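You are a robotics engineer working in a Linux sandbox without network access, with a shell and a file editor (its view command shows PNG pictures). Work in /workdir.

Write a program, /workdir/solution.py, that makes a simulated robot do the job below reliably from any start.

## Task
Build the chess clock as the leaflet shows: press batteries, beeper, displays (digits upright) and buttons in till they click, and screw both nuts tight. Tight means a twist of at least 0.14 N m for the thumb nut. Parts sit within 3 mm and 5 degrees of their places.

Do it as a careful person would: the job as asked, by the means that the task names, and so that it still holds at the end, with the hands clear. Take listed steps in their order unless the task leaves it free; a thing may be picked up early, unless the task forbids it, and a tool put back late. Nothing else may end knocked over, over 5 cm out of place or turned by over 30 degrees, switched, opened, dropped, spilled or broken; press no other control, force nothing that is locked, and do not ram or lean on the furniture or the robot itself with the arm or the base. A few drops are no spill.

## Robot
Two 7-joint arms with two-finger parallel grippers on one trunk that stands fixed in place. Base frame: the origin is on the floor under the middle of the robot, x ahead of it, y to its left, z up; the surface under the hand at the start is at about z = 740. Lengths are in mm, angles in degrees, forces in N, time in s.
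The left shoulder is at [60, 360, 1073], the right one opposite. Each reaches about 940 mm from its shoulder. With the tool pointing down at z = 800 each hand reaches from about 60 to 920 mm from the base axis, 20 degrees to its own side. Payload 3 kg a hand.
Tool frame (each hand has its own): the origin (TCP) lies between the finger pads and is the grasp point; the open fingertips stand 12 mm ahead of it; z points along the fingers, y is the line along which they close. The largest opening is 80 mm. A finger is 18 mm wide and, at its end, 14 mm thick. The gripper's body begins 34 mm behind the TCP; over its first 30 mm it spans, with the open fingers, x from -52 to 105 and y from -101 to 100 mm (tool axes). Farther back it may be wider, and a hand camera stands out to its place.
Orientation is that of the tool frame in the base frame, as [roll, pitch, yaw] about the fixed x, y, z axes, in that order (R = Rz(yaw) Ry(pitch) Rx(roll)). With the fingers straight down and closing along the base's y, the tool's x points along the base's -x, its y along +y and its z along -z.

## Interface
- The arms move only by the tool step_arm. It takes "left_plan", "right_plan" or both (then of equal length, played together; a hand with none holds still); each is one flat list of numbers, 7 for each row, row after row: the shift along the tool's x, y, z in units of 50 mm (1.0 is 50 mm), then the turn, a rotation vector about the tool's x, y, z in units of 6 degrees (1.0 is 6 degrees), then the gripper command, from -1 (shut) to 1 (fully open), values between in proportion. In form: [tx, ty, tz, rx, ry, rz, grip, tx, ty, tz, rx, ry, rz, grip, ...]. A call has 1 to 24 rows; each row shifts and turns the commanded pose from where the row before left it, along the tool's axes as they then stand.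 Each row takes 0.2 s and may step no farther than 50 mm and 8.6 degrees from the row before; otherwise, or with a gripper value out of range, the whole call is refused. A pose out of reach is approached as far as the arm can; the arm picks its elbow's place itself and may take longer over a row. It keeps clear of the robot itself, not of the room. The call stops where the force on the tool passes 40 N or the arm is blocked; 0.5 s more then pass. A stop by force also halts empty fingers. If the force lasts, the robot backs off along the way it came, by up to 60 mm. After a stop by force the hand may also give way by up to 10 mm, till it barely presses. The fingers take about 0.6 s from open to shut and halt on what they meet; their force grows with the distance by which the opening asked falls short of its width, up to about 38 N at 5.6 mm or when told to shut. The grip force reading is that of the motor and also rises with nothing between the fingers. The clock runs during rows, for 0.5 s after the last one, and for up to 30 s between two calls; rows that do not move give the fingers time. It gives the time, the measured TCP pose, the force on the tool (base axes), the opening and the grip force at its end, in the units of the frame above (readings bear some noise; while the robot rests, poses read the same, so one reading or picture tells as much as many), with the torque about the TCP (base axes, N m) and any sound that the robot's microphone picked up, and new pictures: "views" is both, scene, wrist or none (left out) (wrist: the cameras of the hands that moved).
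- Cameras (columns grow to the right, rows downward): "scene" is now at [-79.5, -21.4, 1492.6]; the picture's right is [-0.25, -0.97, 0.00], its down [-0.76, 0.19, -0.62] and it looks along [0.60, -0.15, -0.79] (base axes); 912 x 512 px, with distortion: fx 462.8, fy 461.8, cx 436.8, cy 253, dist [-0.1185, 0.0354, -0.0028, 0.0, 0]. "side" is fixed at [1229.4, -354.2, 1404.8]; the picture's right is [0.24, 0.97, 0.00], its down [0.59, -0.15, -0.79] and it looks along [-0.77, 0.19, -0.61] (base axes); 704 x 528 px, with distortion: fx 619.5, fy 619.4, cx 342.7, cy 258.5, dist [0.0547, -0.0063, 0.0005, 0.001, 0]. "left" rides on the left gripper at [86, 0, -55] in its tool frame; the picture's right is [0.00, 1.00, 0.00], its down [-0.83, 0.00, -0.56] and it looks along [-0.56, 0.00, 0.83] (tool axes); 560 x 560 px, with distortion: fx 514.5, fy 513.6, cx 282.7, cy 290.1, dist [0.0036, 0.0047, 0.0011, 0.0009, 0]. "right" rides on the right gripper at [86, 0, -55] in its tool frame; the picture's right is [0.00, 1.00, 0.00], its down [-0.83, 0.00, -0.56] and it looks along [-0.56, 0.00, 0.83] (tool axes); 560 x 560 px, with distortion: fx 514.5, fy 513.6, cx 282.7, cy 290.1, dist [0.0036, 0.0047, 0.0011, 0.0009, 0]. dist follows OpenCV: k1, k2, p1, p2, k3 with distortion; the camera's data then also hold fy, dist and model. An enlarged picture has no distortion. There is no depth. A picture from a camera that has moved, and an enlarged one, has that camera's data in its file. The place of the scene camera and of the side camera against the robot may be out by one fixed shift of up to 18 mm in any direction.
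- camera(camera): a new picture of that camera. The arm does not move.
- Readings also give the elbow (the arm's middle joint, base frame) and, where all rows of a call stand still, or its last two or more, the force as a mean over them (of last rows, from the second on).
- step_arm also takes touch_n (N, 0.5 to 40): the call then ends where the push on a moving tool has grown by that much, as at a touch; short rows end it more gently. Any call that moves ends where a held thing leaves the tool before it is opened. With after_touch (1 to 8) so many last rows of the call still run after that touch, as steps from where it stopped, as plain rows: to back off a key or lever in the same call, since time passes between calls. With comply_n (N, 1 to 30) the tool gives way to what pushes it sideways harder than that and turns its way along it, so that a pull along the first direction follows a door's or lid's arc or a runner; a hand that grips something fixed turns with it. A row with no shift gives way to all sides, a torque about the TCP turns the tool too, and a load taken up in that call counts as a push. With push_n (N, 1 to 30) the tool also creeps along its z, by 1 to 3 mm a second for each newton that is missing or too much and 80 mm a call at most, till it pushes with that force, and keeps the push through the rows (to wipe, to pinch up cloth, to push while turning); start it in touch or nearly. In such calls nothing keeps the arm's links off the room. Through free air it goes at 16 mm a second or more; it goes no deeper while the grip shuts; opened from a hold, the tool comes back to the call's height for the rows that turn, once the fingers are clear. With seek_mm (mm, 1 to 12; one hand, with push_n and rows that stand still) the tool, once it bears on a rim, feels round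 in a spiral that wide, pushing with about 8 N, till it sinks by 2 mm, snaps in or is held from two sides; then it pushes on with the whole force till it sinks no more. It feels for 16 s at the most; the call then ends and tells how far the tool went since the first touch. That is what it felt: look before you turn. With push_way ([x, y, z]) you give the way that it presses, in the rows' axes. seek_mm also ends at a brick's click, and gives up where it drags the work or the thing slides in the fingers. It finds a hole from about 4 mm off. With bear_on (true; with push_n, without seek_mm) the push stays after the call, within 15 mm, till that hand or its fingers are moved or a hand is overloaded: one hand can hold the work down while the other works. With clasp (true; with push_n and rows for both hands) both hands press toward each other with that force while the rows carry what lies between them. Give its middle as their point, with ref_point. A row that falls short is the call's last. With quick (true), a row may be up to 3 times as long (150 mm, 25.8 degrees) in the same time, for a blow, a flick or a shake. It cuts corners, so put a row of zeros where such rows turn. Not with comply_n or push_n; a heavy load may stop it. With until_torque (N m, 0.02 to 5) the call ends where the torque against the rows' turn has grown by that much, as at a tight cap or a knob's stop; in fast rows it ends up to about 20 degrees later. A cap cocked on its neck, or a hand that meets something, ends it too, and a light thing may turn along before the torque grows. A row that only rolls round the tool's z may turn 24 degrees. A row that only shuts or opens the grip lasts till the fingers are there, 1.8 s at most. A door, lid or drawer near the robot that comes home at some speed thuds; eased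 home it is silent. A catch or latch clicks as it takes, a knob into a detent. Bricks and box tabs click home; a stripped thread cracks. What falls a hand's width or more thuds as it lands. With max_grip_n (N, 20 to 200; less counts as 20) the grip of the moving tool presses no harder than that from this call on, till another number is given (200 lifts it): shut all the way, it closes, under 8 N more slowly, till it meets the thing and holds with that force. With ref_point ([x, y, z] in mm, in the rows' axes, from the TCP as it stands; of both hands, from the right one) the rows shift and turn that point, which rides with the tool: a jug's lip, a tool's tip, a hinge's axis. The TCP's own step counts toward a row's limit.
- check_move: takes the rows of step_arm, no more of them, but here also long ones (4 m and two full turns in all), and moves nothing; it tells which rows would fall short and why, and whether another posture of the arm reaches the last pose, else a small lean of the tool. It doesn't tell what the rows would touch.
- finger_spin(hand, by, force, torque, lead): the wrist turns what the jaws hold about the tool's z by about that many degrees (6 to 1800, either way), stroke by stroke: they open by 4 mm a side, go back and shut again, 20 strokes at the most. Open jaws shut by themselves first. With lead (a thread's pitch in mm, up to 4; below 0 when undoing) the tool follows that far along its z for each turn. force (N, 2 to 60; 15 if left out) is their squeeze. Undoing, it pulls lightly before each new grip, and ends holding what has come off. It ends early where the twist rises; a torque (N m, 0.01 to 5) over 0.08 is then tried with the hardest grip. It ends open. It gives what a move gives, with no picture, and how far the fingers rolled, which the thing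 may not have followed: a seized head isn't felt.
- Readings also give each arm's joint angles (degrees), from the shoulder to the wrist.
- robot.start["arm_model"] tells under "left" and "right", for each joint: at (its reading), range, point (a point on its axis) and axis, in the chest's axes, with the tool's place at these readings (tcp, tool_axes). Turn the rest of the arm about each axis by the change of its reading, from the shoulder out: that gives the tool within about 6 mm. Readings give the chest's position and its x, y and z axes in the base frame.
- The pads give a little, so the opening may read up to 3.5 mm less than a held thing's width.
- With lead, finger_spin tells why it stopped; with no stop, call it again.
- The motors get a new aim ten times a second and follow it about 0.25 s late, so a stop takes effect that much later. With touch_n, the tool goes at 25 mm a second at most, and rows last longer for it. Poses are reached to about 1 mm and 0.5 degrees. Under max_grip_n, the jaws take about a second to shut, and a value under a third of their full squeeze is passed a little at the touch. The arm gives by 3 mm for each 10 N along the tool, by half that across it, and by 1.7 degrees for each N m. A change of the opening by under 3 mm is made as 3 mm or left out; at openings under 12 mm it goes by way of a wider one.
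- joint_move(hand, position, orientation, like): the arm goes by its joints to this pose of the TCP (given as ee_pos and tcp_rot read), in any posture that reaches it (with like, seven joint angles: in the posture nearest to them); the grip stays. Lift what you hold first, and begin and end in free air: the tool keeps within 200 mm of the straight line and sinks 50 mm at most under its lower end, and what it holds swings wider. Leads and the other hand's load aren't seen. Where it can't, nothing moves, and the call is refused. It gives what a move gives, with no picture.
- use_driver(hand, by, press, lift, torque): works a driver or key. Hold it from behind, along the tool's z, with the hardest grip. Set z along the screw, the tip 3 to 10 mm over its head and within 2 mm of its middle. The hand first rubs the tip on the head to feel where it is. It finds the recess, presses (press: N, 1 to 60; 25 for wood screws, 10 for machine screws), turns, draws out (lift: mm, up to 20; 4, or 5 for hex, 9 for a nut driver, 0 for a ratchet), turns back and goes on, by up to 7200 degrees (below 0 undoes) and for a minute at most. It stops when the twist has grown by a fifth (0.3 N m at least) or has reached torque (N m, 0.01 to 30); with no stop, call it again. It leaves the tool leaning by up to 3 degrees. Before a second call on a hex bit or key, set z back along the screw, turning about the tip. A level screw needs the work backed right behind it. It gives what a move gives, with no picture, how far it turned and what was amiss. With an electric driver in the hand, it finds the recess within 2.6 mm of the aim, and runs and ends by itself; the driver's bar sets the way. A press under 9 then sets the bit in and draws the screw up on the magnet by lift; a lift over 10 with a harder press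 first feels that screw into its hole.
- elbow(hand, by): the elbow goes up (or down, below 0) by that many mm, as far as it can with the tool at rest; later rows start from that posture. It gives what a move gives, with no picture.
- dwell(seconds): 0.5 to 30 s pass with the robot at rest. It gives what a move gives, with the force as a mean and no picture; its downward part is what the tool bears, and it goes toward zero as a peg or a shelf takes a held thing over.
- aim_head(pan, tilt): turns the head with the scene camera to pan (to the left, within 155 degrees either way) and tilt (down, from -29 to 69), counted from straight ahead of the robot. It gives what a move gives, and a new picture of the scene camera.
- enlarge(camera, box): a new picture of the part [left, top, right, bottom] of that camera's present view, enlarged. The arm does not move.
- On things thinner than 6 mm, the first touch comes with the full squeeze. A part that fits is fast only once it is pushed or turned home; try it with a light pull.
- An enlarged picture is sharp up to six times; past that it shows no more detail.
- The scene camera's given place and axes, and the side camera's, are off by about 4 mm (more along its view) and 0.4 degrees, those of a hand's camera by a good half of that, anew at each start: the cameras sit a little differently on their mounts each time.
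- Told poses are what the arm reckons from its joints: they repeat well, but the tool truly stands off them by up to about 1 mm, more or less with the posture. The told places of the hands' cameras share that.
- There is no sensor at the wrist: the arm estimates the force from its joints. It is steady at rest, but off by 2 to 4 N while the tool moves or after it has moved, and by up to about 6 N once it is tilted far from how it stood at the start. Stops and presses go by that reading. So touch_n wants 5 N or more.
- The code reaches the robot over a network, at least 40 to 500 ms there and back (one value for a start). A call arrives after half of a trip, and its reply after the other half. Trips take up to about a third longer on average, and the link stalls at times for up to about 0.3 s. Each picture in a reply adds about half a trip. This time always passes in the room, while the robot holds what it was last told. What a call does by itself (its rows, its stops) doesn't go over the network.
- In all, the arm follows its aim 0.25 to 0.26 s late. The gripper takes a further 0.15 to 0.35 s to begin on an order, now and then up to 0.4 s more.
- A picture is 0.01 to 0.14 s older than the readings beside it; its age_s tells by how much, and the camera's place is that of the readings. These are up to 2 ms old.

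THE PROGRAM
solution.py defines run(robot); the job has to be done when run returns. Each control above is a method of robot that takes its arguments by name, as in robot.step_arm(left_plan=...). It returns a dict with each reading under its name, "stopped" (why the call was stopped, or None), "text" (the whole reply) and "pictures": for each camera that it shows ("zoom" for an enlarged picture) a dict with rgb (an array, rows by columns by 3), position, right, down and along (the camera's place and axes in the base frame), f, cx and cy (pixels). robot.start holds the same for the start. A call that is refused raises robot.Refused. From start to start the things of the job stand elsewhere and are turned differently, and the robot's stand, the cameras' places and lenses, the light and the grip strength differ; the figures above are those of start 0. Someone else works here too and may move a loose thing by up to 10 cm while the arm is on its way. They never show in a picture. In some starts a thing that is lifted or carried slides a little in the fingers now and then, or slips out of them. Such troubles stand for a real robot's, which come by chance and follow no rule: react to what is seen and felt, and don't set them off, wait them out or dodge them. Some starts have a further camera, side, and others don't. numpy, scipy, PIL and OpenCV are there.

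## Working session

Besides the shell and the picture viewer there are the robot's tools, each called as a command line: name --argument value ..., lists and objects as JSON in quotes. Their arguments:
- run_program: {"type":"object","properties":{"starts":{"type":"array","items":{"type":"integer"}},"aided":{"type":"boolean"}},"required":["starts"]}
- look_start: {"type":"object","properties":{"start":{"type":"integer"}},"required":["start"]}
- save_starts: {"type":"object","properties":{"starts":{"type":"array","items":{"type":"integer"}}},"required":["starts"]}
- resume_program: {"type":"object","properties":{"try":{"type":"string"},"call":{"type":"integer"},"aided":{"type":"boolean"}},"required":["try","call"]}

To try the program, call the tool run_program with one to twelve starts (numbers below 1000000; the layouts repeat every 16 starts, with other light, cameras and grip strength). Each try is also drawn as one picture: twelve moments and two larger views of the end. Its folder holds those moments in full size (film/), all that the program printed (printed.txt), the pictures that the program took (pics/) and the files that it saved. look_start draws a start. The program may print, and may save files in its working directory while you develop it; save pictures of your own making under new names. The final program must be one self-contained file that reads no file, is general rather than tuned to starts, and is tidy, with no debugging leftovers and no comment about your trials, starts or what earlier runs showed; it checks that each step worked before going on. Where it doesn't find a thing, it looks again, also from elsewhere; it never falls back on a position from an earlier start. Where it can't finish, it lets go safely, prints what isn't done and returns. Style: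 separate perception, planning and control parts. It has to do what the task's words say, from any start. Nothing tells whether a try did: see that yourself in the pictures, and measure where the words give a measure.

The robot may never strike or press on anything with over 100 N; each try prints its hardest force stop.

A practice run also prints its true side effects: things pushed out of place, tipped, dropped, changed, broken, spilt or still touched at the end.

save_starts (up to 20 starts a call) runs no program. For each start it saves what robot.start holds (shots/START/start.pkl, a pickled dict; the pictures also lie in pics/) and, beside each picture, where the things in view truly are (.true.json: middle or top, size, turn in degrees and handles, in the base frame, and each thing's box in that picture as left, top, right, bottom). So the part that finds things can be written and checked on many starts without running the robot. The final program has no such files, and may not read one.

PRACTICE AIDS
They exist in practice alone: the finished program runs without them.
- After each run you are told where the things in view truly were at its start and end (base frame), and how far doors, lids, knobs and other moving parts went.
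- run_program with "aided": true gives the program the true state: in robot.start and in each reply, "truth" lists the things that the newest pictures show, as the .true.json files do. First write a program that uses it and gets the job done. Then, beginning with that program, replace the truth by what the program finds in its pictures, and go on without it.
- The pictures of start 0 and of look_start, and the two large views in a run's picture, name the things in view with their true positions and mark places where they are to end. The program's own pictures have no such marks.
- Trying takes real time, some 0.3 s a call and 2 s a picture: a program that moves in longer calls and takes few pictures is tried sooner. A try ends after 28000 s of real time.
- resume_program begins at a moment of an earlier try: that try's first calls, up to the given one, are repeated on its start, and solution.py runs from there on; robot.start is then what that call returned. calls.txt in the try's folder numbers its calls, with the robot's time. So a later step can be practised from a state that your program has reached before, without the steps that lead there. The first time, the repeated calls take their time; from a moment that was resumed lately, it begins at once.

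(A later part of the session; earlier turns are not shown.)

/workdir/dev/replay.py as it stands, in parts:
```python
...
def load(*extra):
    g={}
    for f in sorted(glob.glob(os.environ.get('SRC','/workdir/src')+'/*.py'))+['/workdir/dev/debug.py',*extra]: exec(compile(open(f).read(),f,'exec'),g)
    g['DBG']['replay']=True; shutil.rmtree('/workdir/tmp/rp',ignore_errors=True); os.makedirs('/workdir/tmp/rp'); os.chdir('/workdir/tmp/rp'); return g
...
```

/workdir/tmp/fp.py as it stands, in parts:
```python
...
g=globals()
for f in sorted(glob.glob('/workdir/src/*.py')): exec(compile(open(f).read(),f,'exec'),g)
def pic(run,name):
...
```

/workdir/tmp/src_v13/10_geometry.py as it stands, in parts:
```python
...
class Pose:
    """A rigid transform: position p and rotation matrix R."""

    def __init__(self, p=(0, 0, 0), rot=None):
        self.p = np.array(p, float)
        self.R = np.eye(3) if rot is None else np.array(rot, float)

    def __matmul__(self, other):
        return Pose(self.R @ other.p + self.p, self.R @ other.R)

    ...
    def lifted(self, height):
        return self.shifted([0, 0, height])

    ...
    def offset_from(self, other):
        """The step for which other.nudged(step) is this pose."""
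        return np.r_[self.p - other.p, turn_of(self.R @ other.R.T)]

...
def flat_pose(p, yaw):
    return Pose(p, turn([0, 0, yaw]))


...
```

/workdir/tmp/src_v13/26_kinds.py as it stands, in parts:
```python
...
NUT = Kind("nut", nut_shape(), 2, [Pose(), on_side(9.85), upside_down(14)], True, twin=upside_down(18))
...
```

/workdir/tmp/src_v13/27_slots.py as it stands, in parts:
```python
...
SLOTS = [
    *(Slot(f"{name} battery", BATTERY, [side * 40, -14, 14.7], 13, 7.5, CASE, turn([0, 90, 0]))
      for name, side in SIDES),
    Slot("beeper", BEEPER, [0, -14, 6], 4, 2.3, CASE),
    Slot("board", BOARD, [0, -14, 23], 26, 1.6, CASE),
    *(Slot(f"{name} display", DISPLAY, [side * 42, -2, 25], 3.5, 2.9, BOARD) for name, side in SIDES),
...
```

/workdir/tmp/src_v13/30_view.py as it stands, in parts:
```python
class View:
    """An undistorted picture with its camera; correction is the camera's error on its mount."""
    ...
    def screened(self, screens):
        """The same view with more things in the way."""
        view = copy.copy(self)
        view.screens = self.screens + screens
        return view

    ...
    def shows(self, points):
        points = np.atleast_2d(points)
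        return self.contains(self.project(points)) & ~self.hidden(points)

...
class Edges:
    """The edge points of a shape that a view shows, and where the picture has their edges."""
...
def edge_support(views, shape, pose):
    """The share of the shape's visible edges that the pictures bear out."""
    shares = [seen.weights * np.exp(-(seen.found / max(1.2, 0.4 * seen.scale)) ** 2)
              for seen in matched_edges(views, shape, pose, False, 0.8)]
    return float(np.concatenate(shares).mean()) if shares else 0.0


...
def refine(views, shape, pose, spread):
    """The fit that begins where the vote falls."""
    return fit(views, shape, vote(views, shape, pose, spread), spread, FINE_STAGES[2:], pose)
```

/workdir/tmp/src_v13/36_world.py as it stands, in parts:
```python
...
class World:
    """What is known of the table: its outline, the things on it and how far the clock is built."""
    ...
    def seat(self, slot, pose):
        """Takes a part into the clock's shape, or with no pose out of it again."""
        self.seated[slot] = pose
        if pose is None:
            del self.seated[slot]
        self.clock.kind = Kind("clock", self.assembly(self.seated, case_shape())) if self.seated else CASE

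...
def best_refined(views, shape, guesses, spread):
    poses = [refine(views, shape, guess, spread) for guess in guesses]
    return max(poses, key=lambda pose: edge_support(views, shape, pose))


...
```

View /workdir/tmp/a.png

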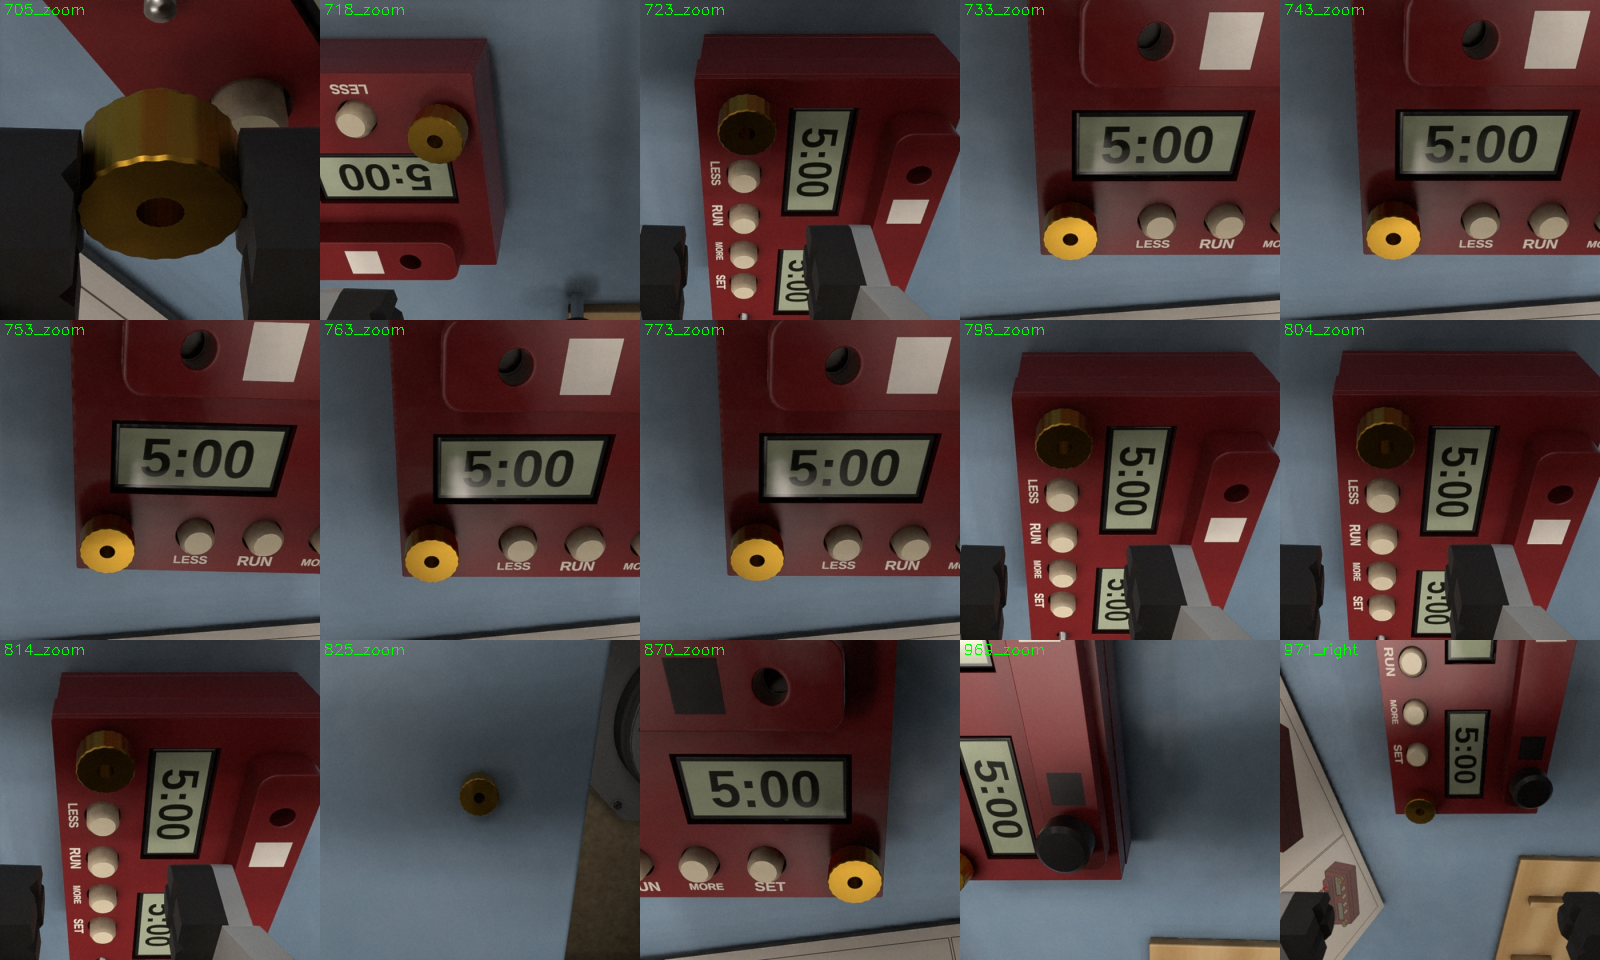

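```bash
cd /workdir && cat dev/nuts.py | head -40; cat src/27_slots.py; grep -n "def photograph" -A22 src/60_control.py; sed -n 1,42p src/30_view.py
```

```text
import sys,glob,re; sys.path.insert(0,'dev')
from lg import records
for run in sys.argv[1:]:
  for d in sorted(glob.glob(f'runs/{run}_start*')):
    R=list(records(d+'/log.pkl')); out=[]
    for i,(n,name,k,r) in enumerate(R):
        if isinstance(r,str): continue
        h=k.get('hand') or ('left' if 'left_plan' in k else 'right')
        if name=='finger_spin':
            m=re.search(r'rolled: ([\d.]+)',r['text']); s=re.search(r'strokes: (\d+)',r['text'])
            out.append(f"\n  [{n}] spin {m[1]}/{s[1]}{'!' if r['stopped'] else ''}" if R[i-1][2].get('touch_n') not in (9,) else f"spin {m[1]}/{s[1]}{'!' if r['stopped'] else ''}")
        if 'until_torque' in k:
            p=R[i-1][3]; q=R[i+1][3]; p=p if h+'_wrist_torque' in p else {**p,h+'_wrist_torque':[0,0,None]}; q=q if h+'_wrist_torque' in q else {**q,h+'_wrist_torque':[0,0,None]}
            row=re.search(r'row (\d+)',r['stopped'] or '')
            out.append(f"\n      tw{k['until_torque']} row {row and row[1]} w{p[h+'_grip_width']}/{r[h+'_grip_width']} g{p[h+'_grasp_force']} z{p[h+'_ee_pos'][2]}->{r[h+'_ee_pos'][2]} yaw{(r[h+'_tcp_rot'][2]-p[h+'_tcp_rot'][2]+180)%360-180:.0f} T{p[h+'_wrist_torque'][2]},{r[h+'_wrist_torque'][2]},{q[h+'_wrist_torque'][2]} F{r[h+'_contact_force'][2]}")
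    print(d,' '.join(out))
class Slot:
    """A part's place in the case's frame."""

    def __init__(self, name, kind, place, entry, catch, base, rot=None):
        self.name, self.kind, self.pose = name, kind, Pose(place, rot)
        self.entry = entry                  # how far above its place it first meets a guide
        self.catch = catch                  # lower than this, it has passed all the guides' rims
        self.base = base                    # the kind of part that bears those guides
        self.top = np.r_[place[:2], self.pose(kind.shape.corners)[:, 2].max()]

    @property
    def variants(self):
        """The poses in this place that come to the same."""
        upright = self.kind.round and self.pose.tilt < 1
        step = 15 if upright else 180 if self.kind in (BATTERY, ROCKER) else 360
        return [Pose(self.pose.p, turn([0, 0, yaw]) @ self.pose.R) for yaw in range(0, 360, step)]


SIDES = (("left", -1), ("right", 1))
SLOTS = [
    *(Slot(f"{name} battery", BATTERY, [side * 40, -14, 14.7], 13, 7.5, CASE, turn([0, 90, 0]))
      for name, side in SIDES),
    Slot("beeper", BEEPER, [0, -14, 6], 4, 2.3, CASE),
    Slot("board", BOARD, [0, -14, 23], 26, 1.6, CASE),
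    *(Slot(f"{name} display", DISPLAY, [side * 42, -2, 25], 3.5, 2.9, BOARD) for name, side in SIDES),
    *(Slot(f"button {number}", BUTTON, [x, -32, 25], 7, 4, BOARD) for number, x in enumerate((-39, -13, 13, 39), 1)),
    Slot("rocker bar", ROCKER, [0, 34, 29.8], 10, 2, CASE),
    Slot("cover", COVER, [0, 0, 26], 23, 2.3, CASE),
    *(Slot(f"{name} nut", NUT, [side * 73, -32, 41], 8, 6, CASE) for name, side in SIDES),
    Slot("white plunger", WHITE_PLUNGER, [-50, 34, 35], 19, 4, COVER),
    Slot("black plunger", BLACK_PLUNGER, [50, 34, 35], 19, 4, COVER),
]
CLICKING = (BEEPER, BATTERY, DISPLAY, BUTTON)


159:    def photograph(self, points=None, margin=0.0):
160-        """A picture of the hand camera, enlarged to the given points and margin (mm) round them."""
161-        box = None if points is None else zoom_box(self.preview(self.pose), np.atleast_2d(points), margin)
162-        if box is None:
163-            picture = self.link.call("camera", camera=self.name)["pictures"][self.name]
164-        else:
165-            picture = self.link.call("enlarge", camera=self.name, box=box)["pictures"]["zoom"]
166-        view = View(picture, self.correction, self.palette)
167-        change = (view.told @ self.CAMERA.inverse()).p - self.pose.p
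168-        self.drift, self.aim = self.drift + change, self.aim.shifted(change)
169-        view.screens, self.palette = self.screens(self.pose), view.palette
170-        return view
171-
172-
173-def zoom_box(view, points, margin):
174-    """A box of the view's own proportions round the points; None if it is nearly the whole view."""
175-    pixels = view.project(points)
176-    spare = margin * view.scale(points.mean(0))
177-    low = np.clip(pixels.min(0) - spare, 0, view.size)
178-    high = np.clip(pixels.max(0) + spare, 0, view.size)
179-    share = max(((high - low) / view.size).max(), 1 / 5)
180-    if share > 0.88:
181-        return None
class View:
    """An undistorted picture with its camera; correction is the camera's error on its mount."""

    def __init__(self, picture, correction=None, palette=None):
        self.focal = np.array([picture["f"], picture.get("fy", picture["f"])], float)
        self.centre = np.array([picture["cx"], picture["cy"]], float)
        self.rgb = np.ascontiguousarray(picture["rgb"])
        if "dist" in picture:
            matrix = np.diag([*self.focal, 1.0])
            matrix[:2, 2] = self.centre
            self.rgb = cv2.undistort(self.rgb, matrix, np.array(picture["dist"], float))
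        self.size = np.array(self.rgb.shape[1::-1])
        self.told = camera_pose(picture)
        self.camera = self.told @ (correction or Pose())
        self.smooth = cv2.GaussianBlur(self.rgb.astype(np.float32), (0, 0), 0.8)
        self.palette = palette or Palette(self.rgb)
        self.screens = []                   # (shape, pose) of things that hide parts of the view

    def screened(self, screens):
        """The same view with more things in the way."""
        view = copy.copy(self)
        view.screens = self.screens + screens
        return view

    def project(self, points):
        local = self.camera.inverse()(points)
        return local[..., :2] / np.maximum(local[..., 2:], 1e-3) * self.focal + self.centre

    def rays(self, pixels):
        """Directions through the pixels, each one unit deep."""
        flat = (np.asarray(pixels, float) - self.centre) / self.focal
        return np.concatenate([flat, np.ones_like(flat[..., :1])], -1) @ self.camera.R.T

    def at_height(self, pixels, z):
        rays = self.rays(pixels)
        return self.camera.p + rays * ((z - self.camera.p[2]) / rays[..., 2:])

    def depth(self, points):
        return (np.asarray(points, float) - self.camera.p) @ self.camera.R[:, 2]

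    def scale(self, point):
        """Pixels per mm at that point."""
```

```bash
cd /workdir && cat > tmp/nz.py <<'E'
import sys,glob,json,cv2,numpy as np,os,re
g=globals()
for f in sorted(glob.glob('/workdir/src/*.py')): exec(compile(open(f).read(),f,'exec'),g)
END={2024:(578,87,-88),2025:(650,-57,87),2026:(660,-34,-92),2027:(554,-22,175),2028:(653,68,-2),2029:(634,39,-91),2030:(633,61,11),2031:(671,16,-177),2032:(690,-92,86),2033:(532,-38,-176),2034:(609,-36,-92),2035:(615,-8,-162)}
W=World([])
for s in SLOTS[:-4]: W.seat(s,s.pose)
shape=W.clock.kind.shape
def one(st):
    x,y,a=END[st]; d=f'/workdir/runs/058_start{st}/pics/'
    F=sorted((f for f in glob.glob(d+'*.png') if 'scene' not in f and 'side' not in f),key=lambda f:int(os.path.basename(f).split('_')[0]))
    calls=[l.split() for l in open(d+'../calls.txt')]; res={0:[],1:[]}
    for f in F[-26:]:
        j=json.load(open(f[:-4]+'.json')); j['rgb']=cv2.imread(f)[...,::-1]
        if j['position'][2]>1300: continue
        v=View(j); P=flat_pose([x,y,740],a)
        if len(Edges(v,shape,P))<150: continue
        P=refine([v],shape,P,[3,3,2,.3,.3,1.5]); P=refine([v],shape,P,[1,1,1,.3,.3,.5])
        if edge_support([v],shape,P)<.45: continue
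        for i,s in enumerate(SLOTS[-4:-2]):
            Q=P@s.pose
            if v.shows(Q(NUT.shape.points)).mean()<.9: continue
            u=v.screened([(shape,P)]); R=best_refined([u],NUT.shape,[Q.lifted(h) for h in (0,2.5,5)],[.15,.15,1.5,.2,.2,.2])
            if edge_support([u],NUT.shape,R)>.5: res[i].append(round(R.offset_from(Q)[2],1))
    return st,res
import multiprocessing as mp
with mp.Pool(2) as p:
    for st,r in p.imap(one,END): print(st,'left',np.array(r[0]).tolist(),'right',np.array(r[1]).tolist(),flush=True)
E
OMP_NUM_THREADS=1 timeout 560 python tmp/nz.py
```

```text
2024 left [] right [-0.9, 0.6, 0.6]
2025 left [] right [3.4, 3.5, 1.0, -1.6, -1.7, -0.3, -0.1, -0.2]
2026 left [-1.0, -0.6, -0.1, -0.4] right [1.7, 2.8, 1.6, -0.9, -0.8, -0.8, -2.1]
2027 left [-0.3, 0.7, 0.2, 0.8, 0.2, 0.3] right [1.7, 1.1, 1.1, 1.0, 0.9, 0.9, 0.7, 0.8, 0.4, 0.7]
2028 left [-0.9, -0.1] right [1.6, 2.2, 2.0, -0.2, -0.6, -0.6, -0.4, -0.2, -0.6]
2029 left [0.0, -0.2] right [2.0, 1.6, 1.8, 1.3, -0.7]
2030 left [0.6, -0.4] right [3.6, 1.9, 2.0, -0.8, -1.2, -2.2, -1.5]
2031 left [-0.4, -0.3, 0.2, -0.3] right [-1.3, -1.2, -0.9, -0.9, 0.9, -1.0, 0.3, -0.6, -0.2]
2032 left [-1.1] right [1.6, 2.0, 1.7, -0.4, 0.5, 0.4, -0.0, 0.1, -0.3, -0.0]
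2033 left [0.3, 0.0, 0.2, 0.1, 0.1] right [2.9, 3.0, 2.9, -0.3, -0.5, -1.4, 0.2, -0.0, -0.2, 0.1]
2034 left [0.6, 0.1] right [-0.1, -0.3]
2035 left [0.0, -0.4, 0.0, -0.1] right [3.0, 3.0, -0.7, -0.6, -0.6, -0.5, 0.2, -1.4, -0.3, -0.0, 0.1]
```

```bash
cd /workdir && sed -i 's/F\[-26:\]/F[-48:]/; s/p.imap(one,END)/p.imap(one,[2024,2025,2032])/' tmp/nz.py && OMP_NUM_THREADS=1 timeout 400 python tmp/nz.py; cat > tmp/j58.py <<'E'
import numpy as np
N=['board','rocker','cover','white','black','bat','bat','beeper','disp','disp','btn','btn','btn','btn','nut']
T={'board':[(0,-14,770)],'rocker':[(0,34,770)],'cover':[(0,0,780)],'white':[(-50,34,793.5)],'black':[(50,34,793.5)],'bat':[(-40,-14,755),(40,-14,755)],'beeper':[(0,-14,753)],'disp':[(-42,-2,773),(42,-2,773)],'btn':[(x,-32,777) for x in(-39,-13,13,39)],'nut':[(-73,-32,788),(73,-32,788)]}
D="""2024 578 87 -88|564 87 770 -88|611 89 770 92|578 88 780 -88|610 140 793|614 40 794|565 47 755 -88|562 127 755 92|564 87 753|574 129 773 -88|578 45 773 -88|545 99 777|546 73 777|544 125 777|548 47 777|548 13 788
2025 650 -57 87|665 -59 770 87|617 -56 770 88|651 -57 780 87|615 -106 793|620 -6 794|662 -98 755 88|666 -18 755 88|664 -58 753|655 -16 773 87|651 -100 773 87|685 -20 777|681 -98 777|683 -46 777|682 -72 777|685 14 788
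2026 660 -34 -92|646 -33 770 -92|694 -35 770 -92|660 -33 780 -92|697 16 793|693 -84 794|645 -73 755 -93|648 7 756 88|646 -33 753|659 8 773 -92|656 -76 773 -93|629 6 777|626 -71 777|627 -45 777|628 -20 777|625 -106 788
2027 554 -22 175|555 -9 770 175|551 -56 770 175|554 -23 780 175|602 -61 793|502 -52 794|515 -5 755 -5|595 -12 755 -5|555 -8 753|596 -24 773 175|512 -17 773 175|570 8 777|518 13 777|596 6 777|544 10 777|484 16 788
2028 653 68 -2|652 54 770 -2|654 101 770 -2|653 68 780 -2|605 103 794|705 100 793|612 55 755 178|692 53 755 -2|652 54 753|695 65 773 -2|611 67 773 -2|691 35 777|613 37 777|639 36 777|665 35 777|725 34 788
2029 634 39 -91|621 39 770 -91|668 38 770 -91|635 39 780 -91|671 88 793|668 -11 793|621 79 755 -91|619 -1 755 -91|620 39 753|632 -4 773 -91|634 80 773 -91|603 26 777|604 78 777|602 0 777|603 52 777|601 -34 788
2030 633 61 11|636 47 770 11|627 94 770 -169|634 61 780 11|579 86 794|677 104 793|597 40 755 11|675 55 755 11|636 47 753|592 51 773 11|675 67 773 11|601 22 777|652 32 777|627 27 777|678 37 777|568 16 788
2031 671 16 -177|671 30 770 -177|673 -17 770 3|672 16 780 -177|723 -15 793|624 -21 794|630 28 755 2|710 32 755 3|670 30 753|629 16 773 -177|713 20 773 -177|631 46 777|657 48 777|709 50 777|683 49 777|596 44 788
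2032 690 -92 86|705 -94 770 86|657 -90 770 -94|691 -93 780 86|654 -140 793|661 -41 794|701 -133 755 86|707 -54 755 85|704 -94 753|690 -135 773 86|696 -51 773 86|720 -134 777|726 -56 777|724 -82 777|722 -108 777|728 -22 788
2033 532 -38 -176|532 -24 770 -176|534 -72 770 -176|532 -38 780 -176|584 -68 794|485 -76 793|491 -27 755 3|571 -21 755 4|531 -24 753|574 -33 773 -176|491 -39 773 -176|569 -3 777|491 -9 777|543 -5 777|517 -7 777|602 -1 788
2034 609 -36 -92|596 -36 770 -91|644 -37 770 -92|610 -37 780 -92|645 12 794|642 -88 793|596 4 755 -92|594 -76 755 -91|595 -36 753|609 5 773 -91|607 -79 773 -91|577 -75 777|578 -23 777|578 -49 777|579 3 777|579 38 788
2035 615 -8 -162|611 6 770 -161|626 -40 770 -162|616 -8 780 -162|674 -24 793|579 -55 794|649 18 755 -161|573 -8 755 -162|611 5 753|575 -19 773 -161|655 8 773 -161|593 19 777|618 27 777|643 35 777|569 11 777|674 45 788"""
for l in D.split('\n'):
    P=[[float(x) for x in s.split()] for s in l.split('|')]; st,cx,cy,a=P[0]; r=np.radians(a); R=np.array([[np.cos(r),np.sin(r)],[-np.sin(r),np.cos(r)]]); w=[]
    for n,p in zip(N,P[1:]):
        q=np.r_[R@(np.array(p[:2])-[cx,cy]),p[2]]; per={'bat':180,'rocker':180}.get(n,360)
        w.append((round(float(min(np.linalg.norm(q-t) for t in T[n])),1),abs((p[3]-a+per/2)%per-per/2) if len(p)>3 else 0,n))
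    print(int(st),max(w),'worst turn',max(x[1] for x in w))
E
python tmp/j58.py; cmp solution.py runs/058_start2035/solution.py && echo same
```

```text
2024 left [2.3, 1.7, -0.4, -0.1, 0.1] right [2.4, 1.9, 1.5, -0.9, 0.6, 0.6]
2025 left [3.4, 2.1, -0.3, -0.3, -0.3, -0.3, -0.3] right [3.4, 3.5, 1.0, -1.6, -1.7, -0.3, -0.1, -0.2]
2032 left [-1.0, -0.9, -0.9, -0.8, -0.9, -0.4, -0.4, -0.3, -1.1] right [1.6, 2.0, 1.7, -0.4, 0.5, 0.4, -0.0, 0.1, -0.3, -0.0]
2024 (1.9, 0, 'white') worst turn 0.0
2025 (1.9, 0, 'white') worst turn 1.0
2026 (1.8, 0, 'white') worst turn 1.0
2027 (1.5, 0, 'white') worst turn 0.0
2028 (1.2, 0, 'white') worst turn 0.0
2029 (2.2, 0, 'white') worst turn 0.0
2030 (2.0, 0, 'white') worst turn 0.0
2031 (1.3, 0, 'black') worst turn 1.0
2032 (2.0, 0, 'black') worst turn 1.0
2033 (1.0, 0.0, 'disp') worst turn 1.0
2034 (1.8, 1.0, 'disp') worst turn 1.0
2035 (1.4, 0, 'white') worst turn 1.0
same
```

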